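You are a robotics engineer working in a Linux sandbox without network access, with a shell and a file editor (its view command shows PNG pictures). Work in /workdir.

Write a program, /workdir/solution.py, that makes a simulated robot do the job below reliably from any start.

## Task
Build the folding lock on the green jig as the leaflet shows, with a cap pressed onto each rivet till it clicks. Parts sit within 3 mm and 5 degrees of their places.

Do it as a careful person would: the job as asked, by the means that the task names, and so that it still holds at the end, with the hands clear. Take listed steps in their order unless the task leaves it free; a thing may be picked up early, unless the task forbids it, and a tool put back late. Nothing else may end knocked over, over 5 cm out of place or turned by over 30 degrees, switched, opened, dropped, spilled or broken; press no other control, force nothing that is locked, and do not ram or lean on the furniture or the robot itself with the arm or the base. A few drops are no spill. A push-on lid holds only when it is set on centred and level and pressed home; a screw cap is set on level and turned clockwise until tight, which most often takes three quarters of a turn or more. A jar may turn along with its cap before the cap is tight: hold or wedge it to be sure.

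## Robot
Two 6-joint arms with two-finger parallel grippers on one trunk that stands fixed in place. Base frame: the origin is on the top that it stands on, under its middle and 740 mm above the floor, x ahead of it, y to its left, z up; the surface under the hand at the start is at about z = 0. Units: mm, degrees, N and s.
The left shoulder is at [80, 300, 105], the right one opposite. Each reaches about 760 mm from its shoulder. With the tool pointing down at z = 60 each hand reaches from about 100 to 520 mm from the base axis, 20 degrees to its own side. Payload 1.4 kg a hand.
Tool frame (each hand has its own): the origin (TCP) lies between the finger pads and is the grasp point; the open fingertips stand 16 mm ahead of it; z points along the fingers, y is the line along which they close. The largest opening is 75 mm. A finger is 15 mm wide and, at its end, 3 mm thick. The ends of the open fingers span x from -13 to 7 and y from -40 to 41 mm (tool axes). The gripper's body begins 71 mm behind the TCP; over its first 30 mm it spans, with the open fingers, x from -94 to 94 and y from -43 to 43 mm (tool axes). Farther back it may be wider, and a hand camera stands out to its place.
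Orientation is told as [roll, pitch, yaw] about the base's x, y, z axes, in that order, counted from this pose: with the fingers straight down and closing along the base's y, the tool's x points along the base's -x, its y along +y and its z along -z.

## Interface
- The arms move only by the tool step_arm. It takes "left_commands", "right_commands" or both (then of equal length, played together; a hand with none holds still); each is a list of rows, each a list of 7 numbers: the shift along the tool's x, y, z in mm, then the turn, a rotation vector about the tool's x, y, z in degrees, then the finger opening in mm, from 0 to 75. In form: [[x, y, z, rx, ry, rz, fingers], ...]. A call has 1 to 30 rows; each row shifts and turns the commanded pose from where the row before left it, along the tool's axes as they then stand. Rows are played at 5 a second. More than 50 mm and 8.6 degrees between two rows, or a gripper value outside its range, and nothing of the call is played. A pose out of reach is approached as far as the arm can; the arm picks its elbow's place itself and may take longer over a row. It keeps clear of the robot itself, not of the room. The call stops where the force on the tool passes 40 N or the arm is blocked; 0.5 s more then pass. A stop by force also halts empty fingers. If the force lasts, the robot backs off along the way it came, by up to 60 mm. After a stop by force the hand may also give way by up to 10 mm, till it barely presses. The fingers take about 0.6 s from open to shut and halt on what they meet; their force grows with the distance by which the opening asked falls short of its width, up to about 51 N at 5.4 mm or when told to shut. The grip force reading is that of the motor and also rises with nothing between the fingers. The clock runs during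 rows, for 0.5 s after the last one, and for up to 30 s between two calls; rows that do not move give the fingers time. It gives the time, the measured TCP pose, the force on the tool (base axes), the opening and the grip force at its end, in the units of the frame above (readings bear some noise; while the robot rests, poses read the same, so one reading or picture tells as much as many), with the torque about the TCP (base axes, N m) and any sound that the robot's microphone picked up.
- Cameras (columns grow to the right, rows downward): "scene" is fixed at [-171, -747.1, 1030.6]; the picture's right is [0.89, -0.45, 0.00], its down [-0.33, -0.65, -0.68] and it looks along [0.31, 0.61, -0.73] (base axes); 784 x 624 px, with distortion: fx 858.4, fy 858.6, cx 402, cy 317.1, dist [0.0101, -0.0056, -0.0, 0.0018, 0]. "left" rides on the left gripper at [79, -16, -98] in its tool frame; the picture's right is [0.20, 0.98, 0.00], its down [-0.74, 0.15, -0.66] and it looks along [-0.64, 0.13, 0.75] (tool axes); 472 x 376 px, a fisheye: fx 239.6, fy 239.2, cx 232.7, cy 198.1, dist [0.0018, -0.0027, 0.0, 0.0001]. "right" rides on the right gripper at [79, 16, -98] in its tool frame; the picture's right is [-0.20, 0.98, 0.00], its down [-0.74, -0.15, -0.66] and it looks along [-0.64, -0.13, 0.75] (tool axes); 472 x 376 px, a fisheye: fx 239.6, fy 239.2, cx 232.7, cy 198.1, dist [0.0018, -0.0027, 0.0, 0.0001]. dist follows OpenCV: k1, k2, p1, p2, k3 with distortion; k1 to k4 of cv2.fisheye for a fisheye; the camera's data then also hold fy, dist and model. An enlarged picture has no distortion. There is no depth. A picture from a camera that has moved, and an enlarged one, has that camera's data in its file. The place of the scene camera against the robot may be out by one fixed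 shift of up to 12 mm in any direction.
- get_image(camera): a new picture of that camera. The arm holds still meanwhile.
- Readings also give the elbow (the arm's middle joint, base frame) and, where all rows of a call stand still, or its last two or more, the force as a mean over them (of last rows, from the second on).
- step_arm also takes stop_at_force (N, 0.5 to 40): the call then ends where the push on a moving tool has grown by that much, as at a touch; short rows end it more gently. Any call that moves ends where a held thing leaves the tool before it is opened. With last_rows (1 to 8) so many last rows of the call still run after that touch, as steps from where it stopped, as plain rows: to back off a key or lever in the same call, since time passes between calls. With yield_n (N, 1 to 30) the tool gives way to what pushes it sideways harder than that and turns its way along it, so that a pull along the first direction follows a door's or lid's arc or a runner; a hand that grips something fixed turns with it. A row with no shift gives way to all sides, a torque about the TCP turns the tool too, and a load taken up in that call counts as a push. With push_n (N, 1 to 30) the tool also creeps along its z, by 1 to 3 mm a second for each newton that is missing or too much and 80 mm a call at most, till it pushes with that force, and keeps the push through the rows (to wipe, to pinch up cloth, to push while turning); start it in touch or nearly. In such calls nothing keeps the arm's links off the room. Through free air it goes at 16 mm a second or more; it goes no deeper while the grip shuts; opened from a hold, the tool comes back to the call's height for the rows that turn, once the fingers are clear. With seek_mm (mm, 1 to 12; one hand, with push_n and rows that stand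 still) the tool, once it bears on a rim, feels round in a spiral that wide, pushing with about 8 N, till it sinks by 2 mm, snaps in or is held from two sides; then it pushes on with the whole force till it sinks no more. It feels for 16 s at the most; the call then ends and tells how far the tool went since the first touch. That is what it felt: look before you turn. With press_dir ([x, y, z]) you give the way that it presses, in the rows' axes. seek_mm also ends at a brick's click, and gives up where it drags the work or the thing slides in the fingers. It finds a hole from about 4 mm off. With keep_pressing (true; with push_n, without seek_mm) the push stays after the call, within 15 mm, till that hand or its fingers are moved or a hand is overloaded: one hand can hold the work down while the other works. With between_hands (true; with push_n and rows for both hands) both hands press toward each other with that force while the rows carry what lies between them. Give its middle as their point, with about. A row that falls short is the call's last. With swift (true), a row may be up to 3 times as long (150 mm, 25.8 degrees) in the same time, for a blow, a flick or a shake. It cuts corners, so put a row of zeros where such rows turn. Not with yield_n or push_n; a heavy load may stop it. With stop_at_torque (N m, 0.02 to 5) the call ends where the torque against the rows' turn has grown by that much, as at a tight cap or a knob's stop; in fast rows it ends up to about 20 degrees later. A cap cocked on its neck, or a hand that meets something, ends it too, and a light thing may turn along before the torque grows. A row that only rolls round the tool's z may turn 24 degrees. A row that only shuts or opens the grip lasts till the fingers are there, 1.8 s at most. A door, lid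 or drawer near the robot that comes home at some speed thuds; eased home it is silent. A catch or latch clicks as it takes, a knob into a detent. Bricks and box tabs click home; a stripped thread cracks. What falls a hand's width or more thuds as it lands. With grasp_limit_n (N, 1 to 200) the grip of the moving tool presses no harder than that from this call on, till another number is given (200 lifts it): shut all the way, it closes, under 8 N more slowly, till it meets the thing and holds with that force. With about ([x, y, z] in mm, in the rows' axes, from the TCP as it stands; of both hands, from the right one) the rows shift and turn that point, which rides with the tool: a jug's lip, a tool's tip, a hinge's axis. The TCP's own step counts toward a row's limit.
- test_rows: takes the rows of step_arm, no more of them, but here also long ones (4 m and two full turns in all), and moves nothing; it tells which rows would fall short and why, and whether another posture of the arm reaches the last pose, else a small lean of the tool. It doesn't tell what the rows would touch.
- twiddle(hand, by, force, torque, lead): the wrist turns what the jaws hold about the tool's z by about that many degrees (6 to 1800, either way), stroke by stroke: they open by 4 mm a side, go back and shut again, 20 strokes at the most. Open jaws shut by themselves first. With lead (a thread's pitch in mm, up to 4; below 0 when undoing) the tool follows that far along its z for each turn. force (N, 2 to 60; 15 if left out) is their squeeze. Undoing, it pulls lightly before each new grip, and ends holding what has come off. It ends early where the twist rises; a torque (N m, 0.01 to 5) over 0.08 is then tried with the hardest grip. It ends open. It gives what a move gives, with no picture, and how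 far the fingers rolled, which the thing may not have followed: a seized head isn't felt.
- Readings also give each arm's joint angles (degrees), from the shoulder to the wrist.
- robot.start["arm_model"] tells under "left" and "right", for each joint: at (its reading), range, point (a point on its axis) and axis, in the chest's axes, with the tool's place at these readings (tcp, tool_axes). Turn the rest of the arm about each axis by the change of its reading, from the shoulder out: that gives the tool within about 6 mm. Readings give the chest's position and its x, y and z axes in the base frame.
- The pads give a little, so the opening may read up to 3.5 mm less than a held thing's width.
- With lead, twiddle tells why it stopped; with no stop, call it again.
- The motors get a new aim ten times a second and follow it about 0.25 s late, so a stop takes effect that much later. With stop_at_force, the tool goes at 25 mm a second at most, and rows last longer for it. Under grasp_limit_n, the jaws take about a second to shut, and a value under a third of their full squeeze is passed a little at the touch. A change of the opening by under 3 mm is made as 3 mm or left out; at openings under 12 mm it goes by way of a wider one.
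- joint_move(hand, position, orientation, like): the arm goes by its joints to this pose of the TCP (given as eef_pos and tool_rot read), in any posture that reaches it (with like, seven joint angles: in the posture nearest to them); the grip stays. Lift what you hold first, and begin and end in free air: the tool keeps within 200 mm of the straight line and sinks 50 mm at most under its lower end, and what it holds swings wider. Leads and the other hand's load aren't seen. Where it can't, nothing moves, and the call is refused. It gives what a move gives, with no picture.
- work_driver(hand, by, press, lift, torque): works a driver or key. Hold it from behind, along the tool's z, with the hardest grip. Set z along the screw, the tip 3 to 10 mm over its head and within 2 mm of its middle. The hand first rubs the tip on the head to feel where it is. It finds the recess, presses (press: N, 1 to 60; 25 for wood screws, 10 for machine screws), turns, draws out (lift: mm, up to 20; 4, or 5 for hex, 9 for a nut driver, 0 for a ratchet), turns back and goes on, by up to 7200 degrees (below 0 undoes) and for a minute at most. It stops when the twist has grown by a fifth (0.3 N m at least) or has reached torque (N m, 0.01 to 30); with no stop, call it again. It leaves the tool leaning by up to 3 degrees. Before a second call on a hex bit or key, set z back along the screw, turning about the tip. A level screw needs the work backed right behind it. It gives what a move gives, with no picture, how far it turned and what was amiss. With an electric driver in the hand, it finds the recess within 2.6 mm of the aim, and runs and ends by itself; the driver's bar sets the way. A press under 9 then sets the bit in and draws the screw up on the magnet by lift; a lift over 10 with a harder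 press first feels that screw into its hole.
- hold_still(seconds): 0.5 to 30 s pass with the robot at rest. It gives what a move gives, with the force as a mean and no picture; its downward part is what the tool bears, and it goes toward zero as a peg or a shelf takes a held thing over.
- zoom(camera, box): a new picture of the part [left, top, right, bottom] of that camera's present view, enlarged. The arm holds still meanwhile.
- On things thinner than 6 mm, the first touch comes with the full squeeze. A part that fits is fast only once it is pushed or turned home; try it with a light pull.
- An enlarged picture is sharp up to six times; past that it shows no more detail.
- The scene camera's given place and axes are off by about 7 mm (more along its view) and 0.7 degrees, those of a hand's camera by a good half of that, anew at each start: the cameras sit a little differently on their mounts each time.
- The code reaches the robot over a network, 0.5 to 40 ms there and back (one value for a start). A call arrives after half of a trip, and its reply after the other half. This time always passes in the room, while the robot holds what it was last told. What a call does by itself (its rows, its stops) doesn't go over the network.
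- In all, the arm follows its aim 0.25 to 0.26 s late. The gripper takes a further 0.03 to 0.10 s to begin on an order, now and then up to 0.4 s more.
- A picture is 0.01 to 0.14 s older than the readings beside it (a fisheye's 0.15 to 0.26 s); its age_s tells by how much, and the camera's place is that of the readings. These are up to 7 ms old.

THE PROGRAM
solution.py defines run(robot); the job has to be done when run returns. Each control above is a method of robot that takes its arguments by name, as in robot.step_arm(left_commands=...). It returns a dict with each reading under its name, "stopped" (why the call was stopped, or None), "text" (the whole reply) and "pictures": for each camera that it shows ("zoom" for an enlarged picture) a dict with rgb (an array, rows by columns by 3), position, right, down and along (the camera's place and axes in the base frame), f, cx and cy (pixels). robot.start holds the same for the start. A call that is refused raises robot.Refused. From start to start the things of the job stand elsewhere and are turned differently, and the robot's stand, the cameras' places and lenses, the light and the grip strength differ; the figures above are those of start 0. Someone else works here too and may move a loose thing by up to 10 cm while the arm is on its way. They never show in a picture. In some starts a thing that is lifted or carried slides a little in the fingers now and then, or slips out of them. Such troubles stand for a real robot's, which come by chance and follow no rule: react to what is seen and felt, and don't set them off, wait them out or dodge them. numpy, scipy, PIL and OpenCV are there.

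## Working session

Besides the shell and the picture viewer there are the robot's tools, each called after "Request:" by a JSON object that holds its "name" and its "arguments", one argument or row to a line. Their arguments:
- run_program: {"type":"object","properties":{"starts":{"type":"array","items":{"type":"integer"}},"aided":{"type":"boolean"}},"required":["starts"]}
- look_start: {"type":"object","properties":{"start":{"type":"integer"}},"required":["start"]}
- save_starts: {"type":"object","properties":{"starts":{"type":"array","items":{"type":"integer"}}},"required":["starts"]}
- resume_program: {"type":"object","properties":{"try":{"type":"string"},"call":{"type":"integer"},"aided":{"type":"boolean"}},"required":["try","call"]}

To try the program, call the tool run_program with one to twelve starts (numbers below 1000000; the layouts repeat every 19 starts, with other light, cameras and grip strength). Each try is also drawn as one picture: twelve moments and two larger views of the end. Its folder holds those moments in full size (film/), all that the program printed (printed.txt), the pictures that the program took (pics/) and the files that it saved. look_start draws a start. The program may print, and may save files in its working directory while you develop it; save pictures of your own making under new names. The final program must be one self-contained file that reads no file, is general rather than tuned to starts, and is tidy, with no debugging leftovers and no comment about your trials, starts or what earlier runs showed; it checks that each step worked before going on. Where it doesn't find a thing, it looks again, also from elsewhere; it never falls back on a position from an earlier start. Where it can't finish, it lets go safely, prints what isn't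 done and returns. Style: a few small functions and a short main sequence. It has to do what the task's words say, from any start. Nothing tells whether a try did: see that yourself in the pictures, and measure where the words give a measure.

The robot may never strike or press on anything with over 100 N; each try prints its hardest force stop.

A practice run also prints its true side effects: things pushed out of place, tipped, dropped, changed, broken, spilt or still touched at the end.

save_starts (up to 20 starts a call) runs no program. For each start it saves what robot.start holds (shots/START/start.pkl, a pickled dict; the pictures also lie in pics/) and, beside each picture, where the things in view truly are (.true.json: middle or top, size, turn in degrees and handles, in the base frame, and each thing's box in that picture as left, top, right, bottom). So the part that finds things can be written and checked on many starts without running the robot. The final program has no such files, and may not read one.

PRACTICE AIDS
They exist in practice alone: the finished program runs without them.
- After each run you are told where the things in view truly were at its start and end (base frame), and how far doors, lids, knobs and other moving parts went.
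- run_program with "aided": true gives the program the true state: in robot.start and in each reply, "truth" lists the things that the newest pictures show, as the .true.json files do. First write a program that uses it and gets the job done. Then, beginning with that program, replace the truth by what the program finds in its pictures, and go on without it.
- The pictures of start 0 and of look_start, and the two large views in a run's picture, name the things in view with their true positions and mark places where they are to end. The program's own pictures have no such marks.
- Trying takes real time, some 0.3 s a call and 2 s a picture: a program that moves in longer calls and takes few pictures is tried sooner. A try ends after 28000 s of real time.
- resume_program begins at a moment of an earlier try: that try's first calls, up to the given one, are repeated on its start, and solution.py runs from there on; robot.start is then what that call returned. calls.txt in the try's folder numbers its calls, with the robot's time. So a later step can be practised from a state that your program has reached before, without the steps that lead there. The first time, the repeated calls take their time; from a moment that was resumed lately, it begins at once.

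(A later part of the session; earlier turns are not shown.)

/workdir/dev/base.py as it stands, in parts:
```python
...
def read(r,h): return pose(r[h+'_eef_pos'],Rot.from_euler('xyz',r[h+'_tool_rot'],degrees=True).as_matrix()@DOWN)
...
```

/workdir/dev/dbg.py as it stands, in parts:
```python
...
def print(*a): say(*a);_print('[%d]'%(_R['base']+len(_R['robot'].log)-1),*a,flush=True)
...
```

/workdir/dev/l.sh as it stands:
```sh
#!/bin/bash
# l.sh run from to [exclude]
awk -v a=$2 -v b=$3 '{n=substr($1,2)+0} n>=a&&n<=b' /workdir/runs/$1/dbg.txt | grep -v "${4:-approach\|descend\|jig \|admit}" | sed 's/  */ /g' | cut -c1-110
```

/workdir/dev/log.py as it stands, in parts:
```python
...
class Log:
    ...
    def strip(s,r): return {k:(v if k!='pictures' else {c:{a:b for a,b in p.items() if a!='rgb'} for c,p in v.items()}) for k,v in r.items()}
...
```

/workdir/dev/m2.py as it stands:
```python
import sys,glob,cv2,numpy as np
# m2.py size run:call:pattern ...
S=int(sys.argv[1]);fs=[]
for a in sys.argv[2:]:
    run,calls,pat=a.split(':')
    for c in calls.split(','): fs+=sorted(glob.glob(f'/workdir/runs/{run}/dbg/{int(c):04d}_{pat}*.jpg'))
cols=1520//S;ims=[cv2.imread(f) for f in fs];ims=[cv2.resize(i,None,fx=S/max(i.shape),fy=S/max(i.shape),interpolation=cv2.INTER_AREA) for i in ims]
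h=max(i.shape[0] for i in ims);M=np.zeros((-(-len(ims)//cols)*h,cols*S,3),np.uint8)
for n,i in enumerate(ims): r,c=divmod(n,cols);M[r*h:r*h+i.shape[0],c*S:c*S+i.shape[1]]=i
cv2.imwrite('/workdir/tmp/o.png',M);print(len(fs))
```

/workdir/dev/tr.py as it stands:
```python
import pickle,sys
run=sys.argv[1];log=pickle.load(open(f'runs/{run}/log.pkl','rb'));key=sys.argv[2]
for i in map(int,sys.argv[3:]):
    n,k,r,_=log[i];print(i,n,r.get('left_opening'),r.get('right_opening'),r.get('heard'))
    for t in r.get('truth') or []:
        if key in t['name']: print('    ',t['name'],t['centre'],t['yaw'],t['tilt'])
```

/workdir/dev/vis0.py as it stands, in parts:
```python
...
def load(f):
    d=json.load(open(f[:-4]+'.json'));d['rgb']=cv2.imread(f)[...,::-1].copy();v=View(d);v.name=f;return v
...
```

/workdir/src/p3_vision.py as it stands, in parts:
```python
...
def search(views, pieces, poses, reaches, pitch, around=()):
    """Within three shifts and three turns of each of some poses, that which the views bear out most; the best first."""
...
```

```bash
cd /workdir; export OMP_NUM_THREADS=1 OPENBLAS_NUM_THREADS=1; cat > dev/d1.py <<'EOF'
import pickle,sys,re,glob,numpy as np
for run in sorted(glob.glob('runs/02[13]_start*')):
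    try: log=pickle.load(open(run+'/log.pkl','rb'))
    except: continue
    L=open(run+'/dbg.txt').read().split('\n');s=''
    for n,l in enumerate(L):
        m=re.match(r'\[(\d+)\] pick (\w+) (link|lock)',l)
        if not m: continue
        hand=m.group(2);blk=[]
        for x in L[n+1:]:
            if re.match(r'\[\d+\] (pick|scan)',x) or 'push' in x: break
            blk.append(x)
        d=[x for x in blk if 'descend' in x]
        if not d: continue
        c=int(d[0][1:].split(']')[0]);z=float(d[0].split('[')[-1].strip(']').split()[2]);r=log[c+1][2]
        drop=any('left the tool' in x for x in blk);h=[x for x in blk if 'hold' in x]
        s+=' %s%s(%.1f w%.1f F%.0f)'%('*DROP*' if drop else '',m.group(3)[1],z,r[hand+'_opening'],r[hand+'_grip_force'])
    print(run[-2:],s)
EOF
python3 dev/d1.py | cut -c1-400; dev/l.sh 023_start73 405 426 'admit\|jig'; grep -n "^42[2-6]\|^56[2-6]" runs/023_start73/calls.txt | cut -c1-200
```

```text
58  i(-0.1 w23.4 F51) i(0.2 w23.4 F51) i(0.5 w23.4 F51) i(0.6 w23.4 F51) i(-1.1 w23.4 F51) i(0.7 w23.4 F51) i(0.9 w23.4 F51) o(0.1 w39.9 F50) o(0.6 w39.9 F51)
59 
60 
61  *DROP*i(-0.5 w23.0 F60) i(5.4 w0.0 F46) i(0.4 w23.0 F60) i(0.1 w23.4 F60) i(0.7 w23.0 F60) *DROP*i(0.5 w23.0 F59) i(0.5 w23.0 F60) i(0.1 w23.0 F60) i(2.4 w23.0 F60)
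62  i(0.0 w23.1 F55) i(0.1 w23.1 F55) i(-0.1 w23.3 F55) i(0.6 w23.1 F56) i(0.3 w23.0 F55) i(-1.1 w23.3 F55) i(-0.1 w23.3 F55) o(1.4 w39.8 F55) o(-0.3 w39.6 F56)
63  i(0.6 w23.1 F53) i(0.2 w23.3 F53) i(0.6 w23.1 F53) i(0.7 w23.1 F53) i(0.0 w23.1 F53) i(-0.9 w23.3 F53) i(0.5 w23.0 F53) i(-0.6 w23.0 F53) i(-0.7 w23.3 F53) *DROP*i(0.8 w23.0 F53)
64  i(0.4 w23.3 F54) i(-0.3 w23.3 F54) i(-0.1 w23.1 F54) i(0.2 w23.0 F55) i(-0.2 w23.5 F53)
65  i(-0.2 w23.4 F51) i(-0.2 w23.4 F51) i(0.6 w23.4 F51) i(0.4 w23.4 F51) i(-2.2 w23.4 F51) i(-0.6 w23.4 F51) i(0.1 w23.4 F51) o(0.8 w39.8 F51) o(-0.3 w39.8 F51)
66  *DROP*i(-0.2 w23.2 F53) i(-0.4 w23.2 F53) i(-0.4 w23.2 F53) i(-0.3 w23.2 F53) i(-0.3 w23.2 F53) i(0.0 w23.2 F53) i(-0.8 w23.2 F53) i(0.1 w23.2 F53) o(0.3 w39.5 F53) o(0.3 w39.5 F53)
67  i(-0.1 w23.0 F55) i(-0.1 w23.0 F55) i(0.1 w23.2 F55) i(-0.9 w23.2 F55) i(0.1 w23.2 F55) i(-0.7 w23.2 F55) i(-1.0 w23.2 F55) i(0.2 w23.0 F56) o(-0.5 w39.8 F54) o(-0.2 w39.8 F55)
68  i(0.2 w23.4 F57) i(-0.9 w23.4 F57) i(-0.2 w23.4 F57) i(-1.1 w23.4 F57) i(-0.2 w23.4 F57) i(-0.5 w23.4 F57) i(0.0 w23.4 F56) o(0.8 w40.0 F57) o(-0.4 w39.6 F57)
69  i(0.4 w23.0 F59) i(-1.1 w23.1 F59) i(-0.3 w23.3 F58) i(-0.7 w23.3 F59) i(0.6 w23.1 F59) i(0.4 w23.3 F59) i(0.7 w23.0 F59) o(0.4 w39.8 F59) o(-0.5 w39.8 F59)
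70  i(-0.1 w23.3 F52) i(-0.9 w23.3 F52) i(0.2 w23.3 F52) i(-0.8 w23.3 F51) i(0.4 w23.5 F52) i(-1.8 w23.3 F52) i(-0.5 w23.3 F52) o(0.2 w39.8 F52) o(0.6 w39.6 F52)
71  i(-0.3 w23.3 F53) i(0.4 w23.3 F54) *DROP*i(-0.9 w23.3 F54) i(-0.6 w23.7 F54) i(-0.4 w23.3 F54) i(-0.8 w23.7 F54) i(1.0 w23.3 F54) i(1.0 w23.3 F54)
72  i(-0.9 w23.4 F57) i(-1.0 w23.4 F57) i(-0.4 w23.4 F57) i(0.3 w23.4 F57) i(-1.6 w23.4 F57) i(0.5 w23.4 F57) i(-0.6 w23.4 F57) o(0.6 w39.9 F57) o(-0.3 w39.6 F57)
73  i(-0.4 w23.4 F51) i(-0.1 w23.4 F49) i(-1.4 w23.4 F50) *DROP*i(-0.4 w23.4 F50) i(0.1 w23.1 F50) i(0.1 w23.1 F50) *DROP*i(-0.1 w23.4 F50) i(-0.8 w23.1 F50) *DROP*i(0.1 w23.4 F50) i(-0.2 w23.1 F50) i(0.2 w23.4 F50) i(0.7 w23.1 F50) i(0.4 w23.4 F51) i(0.5 w23.1 F50) i(0.2 w23.4 F50) i(0.3 w23.4 F50) i(-0.5 w23.4 F50) i(0.2 w23.4 F50) i(-1.3 w23.4 F50) i(-0.1 w23.4 F50) i(0.5 w23.4 F50) o(-0.8 w40.
74 
75  i(-0.5 w23.3 F54) i(-0.2 w23.3 F54) i(0.4 w23.3 F54) i(-0.1 w23.3 F54) i(0.2 w23.3 F54) i(0.1 w23.3 F54) o(0.5 w39.6 F54)
[406] hold 0.74 w23.4 [ 0.06 0.36 0.7 -0.21 -0.4 0.16]
[406] down left [190. 50. 0.] tilt 0 ypr [-90. 0. -0.]
[408] hold 0.78 w23.4 [ 0.07 0.01 -0.07 -0.06 0.1 -0.02]
[409] approach x1 [ 0.49 -0.9 2.67 -0.05 -0.08 0.02]
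[411] descend x2 [-0.29 0.16 -0.12]
[413] pick right link [190. 50. 3.5] tilt 0 ypr [90. -0. 0.]
[416] examine 0.90 [ 0.51 0.52 0.32 -0.64 1. -0.19]
[420] approach x4 [-1.92 1.12 -0.54 -0.03 0.27 -0.01]
[422] descend x2 [-0.44 0.71 -0.36]
[425] Trouble: stopped in row 5 (right hand): the held thing left the tool; the commanded pose is now the meas
[426] Trouble: the link is not between the fingers
422:422 669.2 s step_arm
423:423 670.5 s step_arm
424:424 672.4 s step_arm
425:425 673.9 s hold_still
426:426 675.2 s step_arm
562:562 890.1 s step_arm
563:563 891.4 s step_arm
564:564 892.7 s step_arm
565:565 894.2 s hold_still
566:566 895.1 s step_arm
```

```bash
cd /workdir; dev/l.sh 023_start71 515 1140 'admit cap\|jig \|approach\|seat.*OK\|hold 0.[5-9]' | cut -c1-100 | head -120
```

```text
[519] pick left link [409.97 331.93 20.99] tilt 3 ypr [-90. 18. 3.]
[521] examine 0.84 [-1.84 0.25 -0.67 0.63 -1.12 0.1 ]
[525] descend x2 [ 1.3 -0.93 -0.92]
[528] BUILD left link 5 ypr [-162. 18. -0.] t=853 real 1137
[530] Trouble: stopped in row 7 (left hand): the held thing left the tool; the commanded pose is now
[531] Trouble: the link is not between the fingers
[598] inspect 8 faulty []
[598] admit lock head [ 451.4 -280.47 24.63] tilt 1 0.67
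[598] admit link [217.3 333.82 18.9 ] tilt 0 0.65
[598] admit link [457.41 330.41 18.74] tilt 1 0.63
[598] admit link [265.53 333.23 19.11] tilt 0 0.59
[598] admit link [435.07 226.53 11.77] tilt 4 0.55
[612] scan missing [0, 0, 0, 0] real 1298
[612] pick left link [217.3 333.82 18.9 ] tilt 0 ypr [-90. 30. 0.]
[614] examine 0.76 [-1.03 0.22 1.06 -0.2 -1.64 -0.47]
[616] descend x1 [ 0.69 0.01 -0.61]
[619] BUILD left link 5 ypr [-162. 30. -0.] t=1021 real 1313
[635] push 3: gap 17.6 [3.34 0.36] [-0.1, -3.9, 7.3] w23.3
[644] push 3: gap 0.5 [-1.71 0.24] [-0.3, 0.1, 3.5] w23.3
[649] pick left link [265.53 333.23 19.11] tilt 0 ypr [-91. -6. 0.]
[651] examine 0.78 [-0.73 0.24 1.1 -1.21 -0.94 -0.1 ]
[657] descend x2 [ 0.31 -0.59 -0.41]
[660] BUILD left link 2 ypr [-20. -7. -0.] t=1066 real 1383
[670] push 3: gap -0.2 [-0.17 -0.75] [-2.0, 0.7, 1.7] w23.3
[675] pick left link [435.07 226.53 11.77] tilt 4 ypr [-88. -8. -0.]
[677] examine 0.53 [-3.98 -0.34 1.09 -2.51 3.69 -0.21]
[684] descend x3 [-0.41 -1.13 -0.81]
[687] hold 0.35 w23.7 [-0.03 0.21 -0.44 -0.1 0.59 0.43]
[687] BUILD left link 4 ypr [-19. -9. -0.] t=1097 real 1427
[690] hold 0.40 w23.7 [ 0.15 -0.12 -0.15 0. -0.05 0.17]
[696] hold 0.41 w23.3 [ 0.12 -0.19 -0.17 0.07 -0.3 0.42]
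[702] hold 0.48 w23.3 [ 1.49 0.26 -0.09 0.09 -1.36 0.3 ]
[704] push 3: gap 11.1 [-1.77 -6.18] [1.2, -3.4, 6.5] w6.3
[711] Trouble: the link is not between the fingers
[766] seat rivet 5 BAD 0.08 83 [-0.24 -0.68 -0.03 0.1 0.06 0. ]
[788] seat rivet 5 BAD 0.13 145 [-0.09 -0.26 0.01 -0.2 -0.03 0. ]
[788] inspect 8 faulty ['rivet 5']
[788] admit lock head [ 451.4 -280.18 23.64] tilt 1 0.72
[788] admit link [457.26 331.45 19.61] tilt 1 0.70
[788] admit link [312.54 -97.3 21.54] tilt 1 0.55
[788] admit link [314.29 -59.25 23.31] tilt 1 0.44
[855] scan missing [1, 0, 0, 0] real 1818
[855] pick right link [312.54 -97.3 21.54] tilt 1 ypr [18. -6. 1.]
[858] examine 0.63 [ 0.92 0.52 -4.91 -1.87 0.62 0.12]
[864] descend x3 [-0.79 0.17 1.01]
[867] down right [150. 40. 0.] tilt 0 ypr [90. -7. 0.]
[873] descend x2 [-0.38 0.01 -0.14]
[875] pick right link [314.29 -59.25 23.31] tilt 1 ypr [-18. -0. 1.]
[877] examine 0.37 [ 8.42 9.25 -5.35 4.43 0.23 7.67]
[877] Trouble: a link is no longer where it was
[930] seat rivet 4 BAD 0.08 85 [-0.97 0.15 0.01 -0.15 -0.16 0. ]
[950] seat rivet 4 BAD 0.12 104 [-0.17 0.25 -0.05 0.14 0.06 0. ]
[950] inspect 5 faulty ['rivet 4']
[950] admit lock head [ 451.57 -279.93 23.06] tilt 0 0.72
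[950] admit link [148.82 39.56 2.2 ] tilt 1 0.71
[950] admit link [314.02 -41.8 29.23] tilt 14 0.65
[950] admit link [312.9 24.01 28.41] tilt 2 0.62
[950] admit link [457.43 331.71 19.24] tilt 1 0.62
[1006] admit rivet [372.12 -77.69 26.31] tilt 1 0.37
[1012] admit rivet [243.05 206.89 6.63] tilt 99 0.22
[1012] scan missing [0, 0, 1, 0] real 2159
[1012] pick left link [314.02 -41.8 29.23] tilt 14 ypr [-9. -8. -9.]
[1014] examine 0.67 [-0.16 -0.77 0.18 -4.06 0.46 0.2 ]
[1018] descend x3 [-0.16 -1.21 0.98]
[1021] down left [130. 560. 0.] tilt 0 ypr [150. -18. 0.]
[1026] descend x1 [-0.84 -0.7 -0.59]
[1028] pick right rivet [372.12 -77.69 26.31] tilt 1 ypr [133. 0. -1.]
[1031] examine 0.53 [-0.55 0.54 0.14 0.21 0.67 -0.32]
[1038] descend x3 [ 0.47 1.54 -0.12]
[1041] BUILD right rivet 4 ypr [119. 0. -0.] t=1732 real 2221
[1050] hold 0.45 w8.5 [ 0.05 0.02 -0.13 -0. -0.02 0. ]
[1054] Trouble: stopped in row 2 (right hand): the force on the tool passed its limit at 42 N (the r
[1055] down right [200. 40. 0.] tilt 0 ypr [-0. -5. -0.]
[1057] hold 0.43 w8.5 [-0.11 -0.05 0.13 0.05 -0.12 -0. ]
[1060] descend x1 [-0.75 0.32 -0.14]
[1062] pick left rivet [200. 40. 12.43] tilt 0 ypr [-90. -6. 0.]
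[1065] examine 0.50 [ 1.9 -0.78 -0.19 -0.81 -0.34 -1.59]
[1071] descend x2 [ 0.94 -0.41 0.11]
[1074] down left [190. 10. 0.] tilt 0 ypr [-30. 1. -0.]
[1076] hold 0.37 w8.5 [-0.16 -0.03 0.31 0.03 -0.06 -0.01]
[1079] descend x2 [ 0.84 -0.97 -0.19]
[1081] pick right rivet [190. 10. 12.43] tilt 0 ypr [-30. -0. 0.]
[1084] examine 0.54 [ 0.46 0.68 -0.09 -0.21 -0.58 -0.96]
[1088] descend x2 [0.82 3.15 0.3 ]
[1091] hold 0.48 w8.5 [ 0.71 0.26 0.21 -0.05 0.1 -0. ]
[1091] BUILD right rivet 4 ypr [164. 0. -0.] t=1804 real 2318
[1095] hold 0.48 w8.5 [-0.15 -0.12 0.33 0.06 0.17 0. ]
[1101] hold 0.42 w8.5 [-1.19 0.12 -0.5 -0.16 -3.23 -0.01]
[1105] Trouble: stopped in row 3 (right hand): the force on the tool passed its limit at 47 N (the r
[1106] BUILD right rivet 4 ypr [-46. 3. -0.] t=1824 real 2365
[1127] seat rivet 3 BAD 0.12 182 [-0.56 -0.3 -0.01 -0.21 -0.17 0.01]
[1132] seat rivet 3 BAD 0.18 130 [-0.03 -0.03 -0. 0.03 -0.04 0.01]
[1132] inspect 4 faulty ['rivet 3']
[1134] down right [ 170. -120. 0.] tilt 0 ypr [-60. 10. 0.]
[1140] Not done: rivet 3, rivet 4, rivet 5, link 3, link 5, link 2, link 4, link 6, lock head, cap 1
[1140] t 1871 real 2433
```

```bash
cd /workdir; export OMP_NUM_THREADS=1 OPENBLAS_NUM_THREADS=1; python3 dev/m2.py 380 023_start71:677:exam 023_start71:687,690,702:hold 023_start71:702,706:jigw 023_start71:766,788:seat; python3 dev/tr.py 023_start71 black 677 687 702 704 766 | grep -v "33[0-9].0, 21"
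```

```text
7
677 zoom None None None
     black link [306.0, -93.0, 22.0] -162.0 0
     black link [304.0, 27.0, 29.0] -19.0 0
     black link [304.0, 67.0, 22.0] -162.0 0
     black link [305.0, -13.0, 22.0] -162.0 0
     black link [424.0, 231.0, 17.0] -87.0 27
687 zoom None None None
     black link [306.0, -93.0, 22.0] -162.0 0
     black link [304.0, 27.0, 29.0] -19.0 0
     black link [304.0, 67.0, 22.0] -162.0 0
     black link [305.0, -13.0, 22.0] -162.0 0
     black link [422.0, 231.0, 56.0] -87.0 27
702 zoom None None None
     black link [306.0, -92.0, 22.0] -162.0 0
     black link [304.0, 27.0, 29.0] -19.0 0
     black link [304.0, 67.0, 22.0] -162.0 0
     black link [305.0, -13.0, 22.0] -162.0 0
     black link [302.0, -52.0, 46.0] -19.0 30
704 step_arm 6.3 74.7 None
     black link [305.0, -92.0, 22.0] -161.0 3
     black link [304.0, 27.0, 29.0] -19.0 0
     black link [304.0, 67.0, 22.0] -162.0 0
     black link [305.0, -13.0, 22.0] -162.0 1
     black link [302.0, -60.0, 37.0] -18.0 88
766 zoom None None None
     black link [305.0, -93.0, 22.0] -161.0 0
     black link [305.0, 27.0, 29.0] -18.0 0
     black link [304.0, 67.0, 22.0] -162.0 0
     black link [305.0, -12.0, 22.0] -162.0 0
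     black link [303.0, -58.0, 37.0] -17.0 56
```

View /workdir/tmp/o.png

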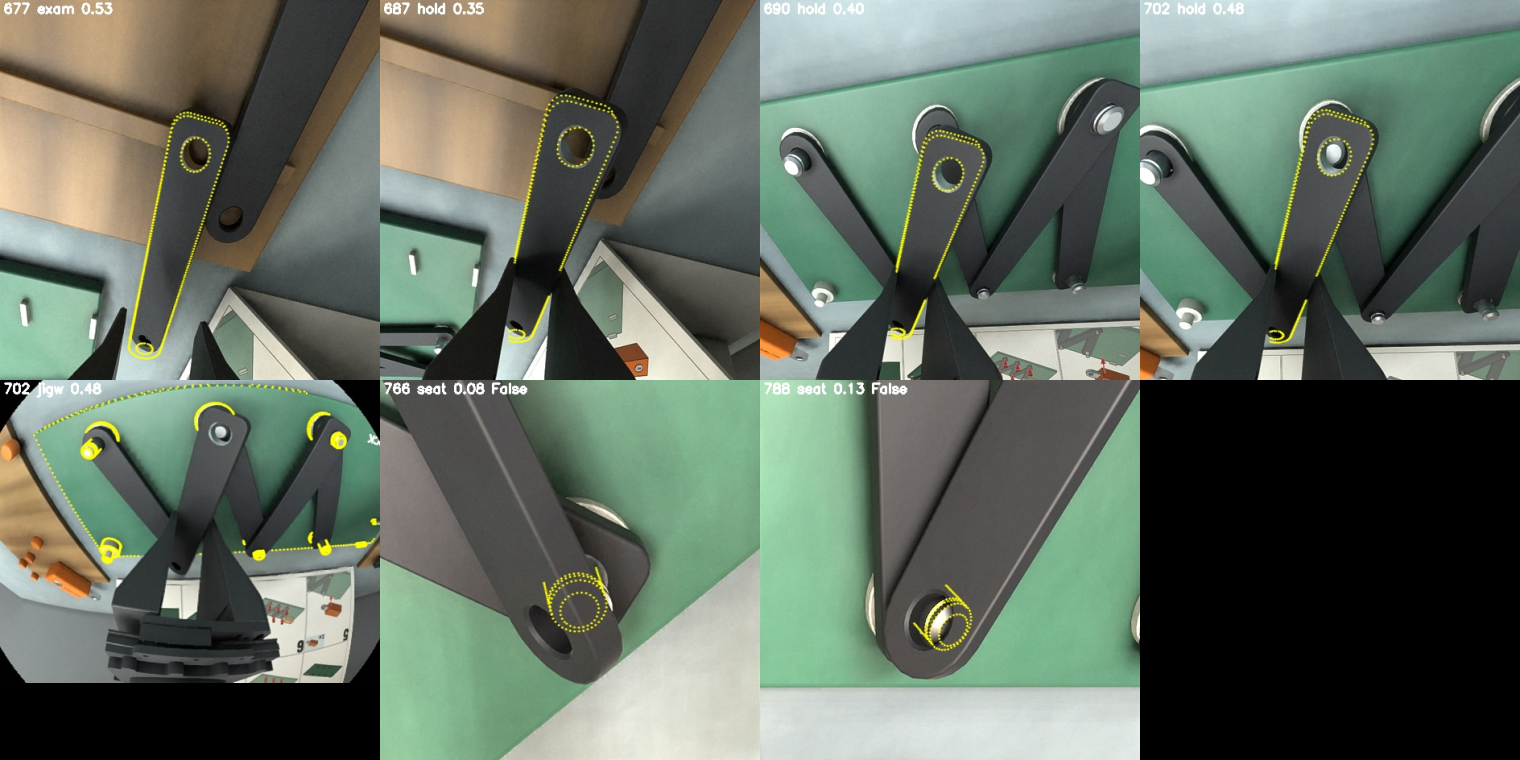

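```bash
cd /workdir; export OMP_NUM_THREADS=1 OPENBLAS_NUM_THREADS=1; grep "admit rivet\|scan miss" runs/023_start74/dbg.txt | sed 's/  */ /g' | tail -14; cat > dev/st.py <<'EOF'
import sys,re,glob,numpy as np,collections
D=collections.defaultdict(list)
for f in [f for a in sys.argv[1:] for f in sorted(glob.glob(f'runs/{a}*/dbg.txt'))]:
    kind=None
    for l in open(f):
        if m:=re.search(r'pick \w+ (\w+).*tilt (\d+)',l): kind=m.group(1);tilt=int(m.group(2))
        if m:=re.search(r'\] +(examine|hold) ([\d.]+)',l): D[m.group(1),kind+('L' if m.group(1)=='examine' and tilt>45 else '')].append(float(m.group(2)))
        if m:=re.search(r'\] +jig ([\d.]+)',l): D['jig',''].append(float(m.group(1)))
        if m:=re.search(r'seat (\w+).* (OK|BAD) ([\d.]+)',l): D['seat'+m.group(2),m.group(1)].append(float(m.group(3)))
        if m:=re.search(r'admit (\w+).* ([\d.]+)$',l): D['admit',m.group(1)].append(float(m.group(2)))
for k in sorted(D): print(k,len(D[k]),np.percentile(D[k],[0,1,5,50,95]).round(2))
EOF
python3 dev/st.py 023; grep -h -A7 fingertips runs/023_start{66,67,69,75}/dbg.txt | sed 's/  */ /g' | cut -c1-100 | head -40
```

```text
[363] admit rivet [ 155.45 -350.64 16.87] tilt 101 0.41
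[363] scan missing [0, 0, 0, 0] real 833
[441] admit rivet [ 151.01 -352.72 6.74] tilt 99 0.40
[441] scan missing [0, 0, 0, 0] real 992
[520] admit rivet [ 154.95 -350.47 15.52] tilt 100 0.39
[520] scan missing [0, 0, 0, 0] real 1140
[593] admit rivet [ 148.99 -353.96 7.19] tilt 99 0.59
[593] scan missing [0, 0, 0, 0] real 1295
[671] admit rivet [ 149.94 -352.65 6.75] tilt 99 0.37
[671] scan missing [0, 0, 0, 0] real 1464
[746] admit rivet [ 149.3 -354.07 6.55] tilt 99 0.50
[746] scan missing [0, 0, 0, 0] real 1628
[820] admit rivet [ 151.47 -356.87 15.63] tilt 99 0.42
[820] scan missing [0, 0, 0, 0] real 1792
('admit', 'cap') 174 [0.55 0.6  0.7  0.88 0.94]
('admit', 'link') 157 [0.44 0.48 0.51 0.61 0.71]
('admit', 'lock') 29 [0.58 0.58 0.59 0.67 0.73]
('admit', 'rivet') 86 [0.22 0.32 0.37 0.5  0.63]
('examine', 'cap') 55 [0.59 0.66 0.75 0.86 0.93]
('examine', 'capL') 35 [0.48 0.49 0.52 0.6  0.8 ]
('examine', 'link') 83 [0.37 0.49 0.6  0.77 0.87]
('examine', 'lock') 14 [0.57 0.58 0.62 0.76 0.83]
('examine', 'rivet') 71 [0.   0.   0.42 0.52 0.59]
('examine', 'rivetL') 24 [0.36 0.37 0.39 0.53 0.59]
('hold', 'cap') 208 [0.49 0.57 0.61 0.82 0.9 ]
('hold', 'link') 221 [0.35 0.42 0.62 0.74 0.85]
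('hold', 'lock') 41 [0.47 0.48 0.51 0.64 0.79]
('hold', 'rivet') 261 [0.19 0.25 0.3  0.46 0.57]
('jig', '') 856 [0.24 0.34 0.39 0.55 0.71]
('seatBAD', 'rivet') 6 [0.08 0.08 0.08 0.12 0.17]
('seatOK', 'cap') 56 [0.61 0.65 0.68 0.88 0.95]
('seatOK', 'link') 168 [0.52 0.55 0.58 0.7  0.85]
('seatOK', 'lock') 24 [0.6  0.61 0.65 0.8  0.84]
('seatOK', 'rivet') 202 [0.26 0.3  0.34 0.53 0.65]
[1072] fingertips
[1076] approach x3 [-0.18 0.15 -0.6 -0.05 -0.02 0.02]
[1077] push 8: gap -2.6 [-0.89 2.01] [0.5, 0.8, 8.7] w0.0
[1078] push 16: gap -5.2 [-0.74 3.42] [2.8, -0.3, 16.0] snap w0.0
[1081] pick right cap [ 273.6 -219.6 14.53] tilt 1 ypr [-93. 12. -1.]
[1084] examine 0.91 [-0.19 0.23 0. -0.11 -0.68 -0.44]
[1085] approach x1 [-0.31 0.72 1.24 0.02 -0.17 -0.04]
[1086] descend x1 [-1.35 1.32 0.11]
--
[757] fingertips
[762] approach x4 [-0.76 0.09 1.05 0.08 -0.04 0.02]
[763] push 8: gap -3.6 [ 0.06 -3.96] [0.6, -0.8, 9.3] w0.0
[764] push 16: gap -6.0 [-0.09 -4.45] [1.8, 0.8, 16.8] w0.0
[765] push 24: gap -9.9 [-1.71 -5.79] [-1.8, -1.2, 22.7] w0.0
[766] push 30: gap -16.5 [-2.9 -6.9] [-4.9, -2.9, 26.6] snap w0.0
[769] pick right cap [ 425.44 -219.09 14.5 ] tilt 1 ypr [-88. 5. 1.]
[771] examine 0.85 [ 0.02 1.06 0.54 -0.14 0.73 1.27]
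--
[855] fingertips
[860] approach x4 [-0.22 -0.89 -2.46 0.03 0.38 -0.02]
[861] push 8: gap -1.3 [-1.6 -0.72] [-3.3, -4.5, 6.2] w0.0
[862] push 16: gap -3.9 [-2.75 -0.77] [-2.0, -0.3, 14.3] w0.0
[863] push 24: gap -7.1 [-4.44 -2.31] [-1.3, -1.5, 22.9] w0.0
[864] push 30: gap -13.0 [-6.68 -2.08] [-2.2, -2.0, 26.9] w0.0
[869] pick right cap [ 471.05 -357.5 14.65] tilt 1 ypr [103. 13. -0.]
[871] examine 0.79 [-0.86 0.55 -0.15 0.91 0.48 2.82]
--
[641] fingertips
[645] approach x3 [ 0.65 -0.06 -0.55 -0.08 0.05 -0.08]
[646] push 8: gap -1.7 [ 2.54 -2.21] [-0.2, -0.2, 7.9] w0.0
[647] push 16: gap -3.4 [ 1.65 -2.23] [-1.2, -1.2, 13.4] w0.0
[648] push 24: gap -4.9 [ 2.01 -2.98] [-1.5, -1.5, 21.8] w0.0
[649] push 30: gap -11.7 [ 1.01 -4.91] [-0.2, -1.5, 27.2] snap w0.0
[652] pick right cap [ 365.53 -252.65 14.78] tilt 0 ypr [-104. 18. 0.]
[654] examine 0.86 [ 1.86 -1.38 0.19 -0.32 -0.13 1.05]
```

```bash
cd /workdir; export OMP_NUM_THREADS=1 OPENBLAS_NUM_THREADS=1; for r in runs/02[13]_start*; do echo -n "${r: -2}: "; grep "snap" $r/dbg.txt | sed 's/.*push \([0-9]*\):.*, \([0-9.]*\)\] .*/\1(\2)/' | tr '\n' ' '; echo; done; dev/l.sh 023_start69 140 247 'admit\|descend' | awk 'NR<60' ; python3 dev/m2.py 300 023_start66:165:exam 023_start67:261:exam; python3 dev/tr.py 023_start66 steel 165 | head; python3 dev/tr.py 023_start67 steel 261;grep "pick" runs/023_start66/dbg.txt | head -3; dev/l.sh 023_start67 255 261
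```

```text
58: 20(17.5) 20(17.9) 15(12.5) 15(12.9) 20(16.1) 20(15.2) 
59: 
60: 
61: 
62: 15(14.3) 15(14.9) 20(19.4) 15(13.3) 15(12.2) 15(13.8) 
63: 
64: 
65: 20(17.6) 10(10.6) 15(15.7) 20(18.0) 15(14.1) 
66: 15(14.6) 10(9.6) 16(16.0) 15(14.2) 15(14.6) 15(11.9) 
67: 15(14.9) 15(15.6) 30(26.6) 20(18.7) 15(13.1) 15(13.8) 
68: 15(14.9) 20(17.2) 24(22.1) 15(13.5) 20(17.9) 20(14.8) 
69: 10(9.2) 20(16.8) 15(14.5) 15(14.7) 15(12.5) 
70: 15(14.2) 15(13.7) 16(16.0) 15(12.3) 15(14.2) 15(14.3) 
71: 
72: 15(15.1) 15(14.7) 16(16.3) 15(12.5) 15(13.8) 15(15.6) 
73: 20(18.8) 15(14.4) 16(13.5) 15(14.6) 20(17.6) 15(13.3) 
74: 
75: 20(17.6) 15(14.8) 30(27.2) 15(13.7) 15(14.0) 15(14.9) 
[144] hold 0.57 w8.5 [ 1.25 0.39 -0.25 0.01 -0.17 0.01]
[144] BUILD left rivet 1 ypr [-135. 24. 0.] t=289 real 374
[148] hold 0.51 w8.5 [-2.74 -0.04 -0.96 0.08 -6.55 0.12]
[148] jig 0.67 1111 at tool [ 0.13 -0.75 0.22] [ 0.54 0.31 -0.05]
[152] approach x4 [-0.65 -0.06 -1.27 0.12 0.12 -0.11]
[154] hold 0.51 w8.5 [-0.58 -0.05 -0.61 -0.01 -1.99 -0.02]
[154] jig 0.73 835 at tool [-0.44 0.26 0.07] [ 0.24 -0.15 0.07]
[156] push 3: gap 3.2 [ 0.49 -0.75] [-0.4, 1.8, 3.6] w8.5
[161] approach x4 [-0.82 -0.06 -1.5 0.04 0.05 0.03]
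[163] hold 0.61 w8.5 [ 0.32 -0.04 -0.51 -0.03 -0.21 -0.06]
[163] jig 0.74 810 at tool [ 0.06 -0.01 -0.51] [-0.05 -0.03 -0.04]
[165] push 3: gap 4.4 [ 0.02 -1.12] [-1.4, 0.0, 3.5] w8.5
[170] approach x4 [-0.35 -0.19 -0.63 -0.11 -0.03 -0.07]
[172] hold 0.57 w8.5 [ 0.24 -0.05 -0.35 -0.01 -0.12 -0.01]
[172] jig 0.73 820 at tool [ 0.01 -0.13 0.15] [ 0.01 -0.03 0.06]
[174] push 3: gap 4.1 [-0.14 1.35] [0.8, -0.1, 4.7] w8.5
[177] approach x2 [ 0.05 0.3 -0.58 0.08 0.03 -0.15]
[179] hold 0.55 w8.5 [ 0.1 -0.03 -0.21 0.01 -0.12 0.01]
[179] jig 0.73 825 at tool [-0.29 0.15 0.07] [-0.08 -0.02 0.02]
[181] push 3: gap 4.0 [-0.26 -0.19] [-1.1, 0.1, 5.7] w8.5
[184] approach x2 [-0.22 -0.1 -0.54 0.04 -0.22 -0.22]
[186] hold 0.58 w8.5 [ 0.13 -0.04 -0.19 0. -0.05 0.01]
[186] jig 0.76 815 at tool [ 0.21 0.14 -0.06] [ 0.07 0.04 -0.07]
[188] push 3: gap 4.3 [0.7 0.88] [0.5, -0.4, 4.0] w8.5
[193] approach x4 [ 0.43 0.38 -0.4 -0.1 -0.15 0.17]
[195] hold 0.58 w8.5 [-0.16 0.04 0.24 -0. 0.03 -0. ]
[195] jig 0.75 814 at tool [-0.08 -0.11 -0.08] [-0.1 0.03 0.08]
[197] push 3: gap 4.2 [-1.2 0.72] [-2.6, 0.5, 5.2] w8.5
[202] approach x4 [-0.57 0.17 -0.27 0.2 0.13 -0.04]
[204] hold 0.56 w8.5 [ 0.04 -0.01 -0.08 -0. -0.01 -0.01]
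[204] jig 0.74 822 at tool [0.12 0.44 0.01] [ 0.01 -0.03 -0.03]
[208] approach x4 [-0.07 -0.37 -0.57 -0.29 0.08 -0.12]
[210] hold 0.57 w8.5 [-0.08 0.01 0.15 0.01 0.07 0.02]
[210] jig 0.75 822 at tool [-0.02 -0.15 -0.17] [0.01 0.05 0.05]
[212] push 3: gap 4.4 [ 0.16 -0.23] [-1.0, -1.7, 4.7] w8.5
[217] approach x4 [0.03 0.85 0.18 0.04 0.07 0.03]
[219] hold 0.51 w8.5 [ 0.03 0. -0.13 -0.02 -0.21 -0.03]
[219] jig 0.77 793 at tool [-0.07 -0.49 0.22] [ 0.07 -0.06 -0.1 ]
[223] approach x4 [-0.03 -1.19 -0.53 -0.19 0.03 -0.14]
[225] hold 0.50 w8.5 [-0.17 0.02 0.21 0.01 0.18 0.01]
[225] jig 0.76 843 at tool [-0.18 -0.25 0.01] [-0.05 -0.01 -0.05]
[227] push 3: gap 3.9 [-0.09 0.02] [-1.6, 1.7, 3.7] w8.5
[230] approach x2 [-0.26 0.19 0.44 0.27 -0.24 0.01]
[232] hold 0.51 w8.5 [ 0.14 -0.02 -0.15 -0.01 -0.06 -0.02]
[232] jig 0.75 829 at tool [ 0.19 0.43 -0.05] [ 0.02 -0.01 0.12]
[234] approach x2 [-0.24 0.08 -0.62 -0.16 0.12 0.02]
[236] hold 0.56 w8.5 [-0.13 0.01 0.25 0.02 0.1 0.04]
[236] jig 0.75 818 at tool [ 0.67 0.08 -0.24] [-0.01 0.02 -0.05]
[238] push 3: gap 4.3 [-0.99 0.36] [0.6, -2.1, 5.3] w8.5
[242] approach x3 [-0.33 0.26 0.05 -0.14 0.26 0.01]
[244] hold 0.51 w8.5 [ 0.12 -0.02 -0.23 -0.01 -0.11 -0.03]
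[244] jig 0.75 770 at tool [-0.92 -0.76 0.45] [ 0.06 0.05 -0.12]
[247] approach x3 [-0.1 -0.22 -1.09 0.1 0.08 -0.05]
[247] Trouble: rivet 1 does not go in
2
165 zoom None None None
     steel rivet [435.0, -142.0, 7.0] 7.0 99
     steel rivet [158.0, -10.0, 13.0] 46.0 0
     steel rivet [275.0, -371.0, 7.0] -38.0 99
     steel rivet [552.0, -179.0, 7.0] -127.0 99
     steel rivet [414.0, -193.0, 22.0] -29.0 0
     steel rivet [445.0, -326.0, 22.0] 21.0 0
261 zoom None None None
     steel rivet [330.0, -261.0, 22.0] -79.0 0
     steel rivet [295.0, 17.0, 27.0] 79.0 0
     steel rivet [295.0, 97.0, 27.0] -61.0 0
     steel rivet [402.0, -150.0, 13.0] 51.0 0
     steel rivet [415.0, 57.0, 27.0] -113.0 0
     steel rivet [415.0, 137.0, 27.0] 66.0 0
[148] pick right rivet [ 390.98 -336.45   21.58] tilt 0 ypr [103.   6.  -0.]
[162] pick left rivet [210.   -20.    12.43] tilt 0 ypr [30.  6.  0.]
[238] pick right rivet [ 454.51 -315.88   21.34] tilt 0 ypr [-89.  -6.   0.]
[259] seat rivet 4 OK 0.57 142 [ 0.08 0.09 0.15 0.34 -0.36 0.01]
[259] pick right rivet [ 413.25 -321.85 21.9 ] tilt 1 ypr [-105. 5. 0.]
[261] examine 0.00 [-0.1 0.24 -9.48 0.63 0.25 -0. ]
[261] Trouble: a rivet is no longer where it was
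```

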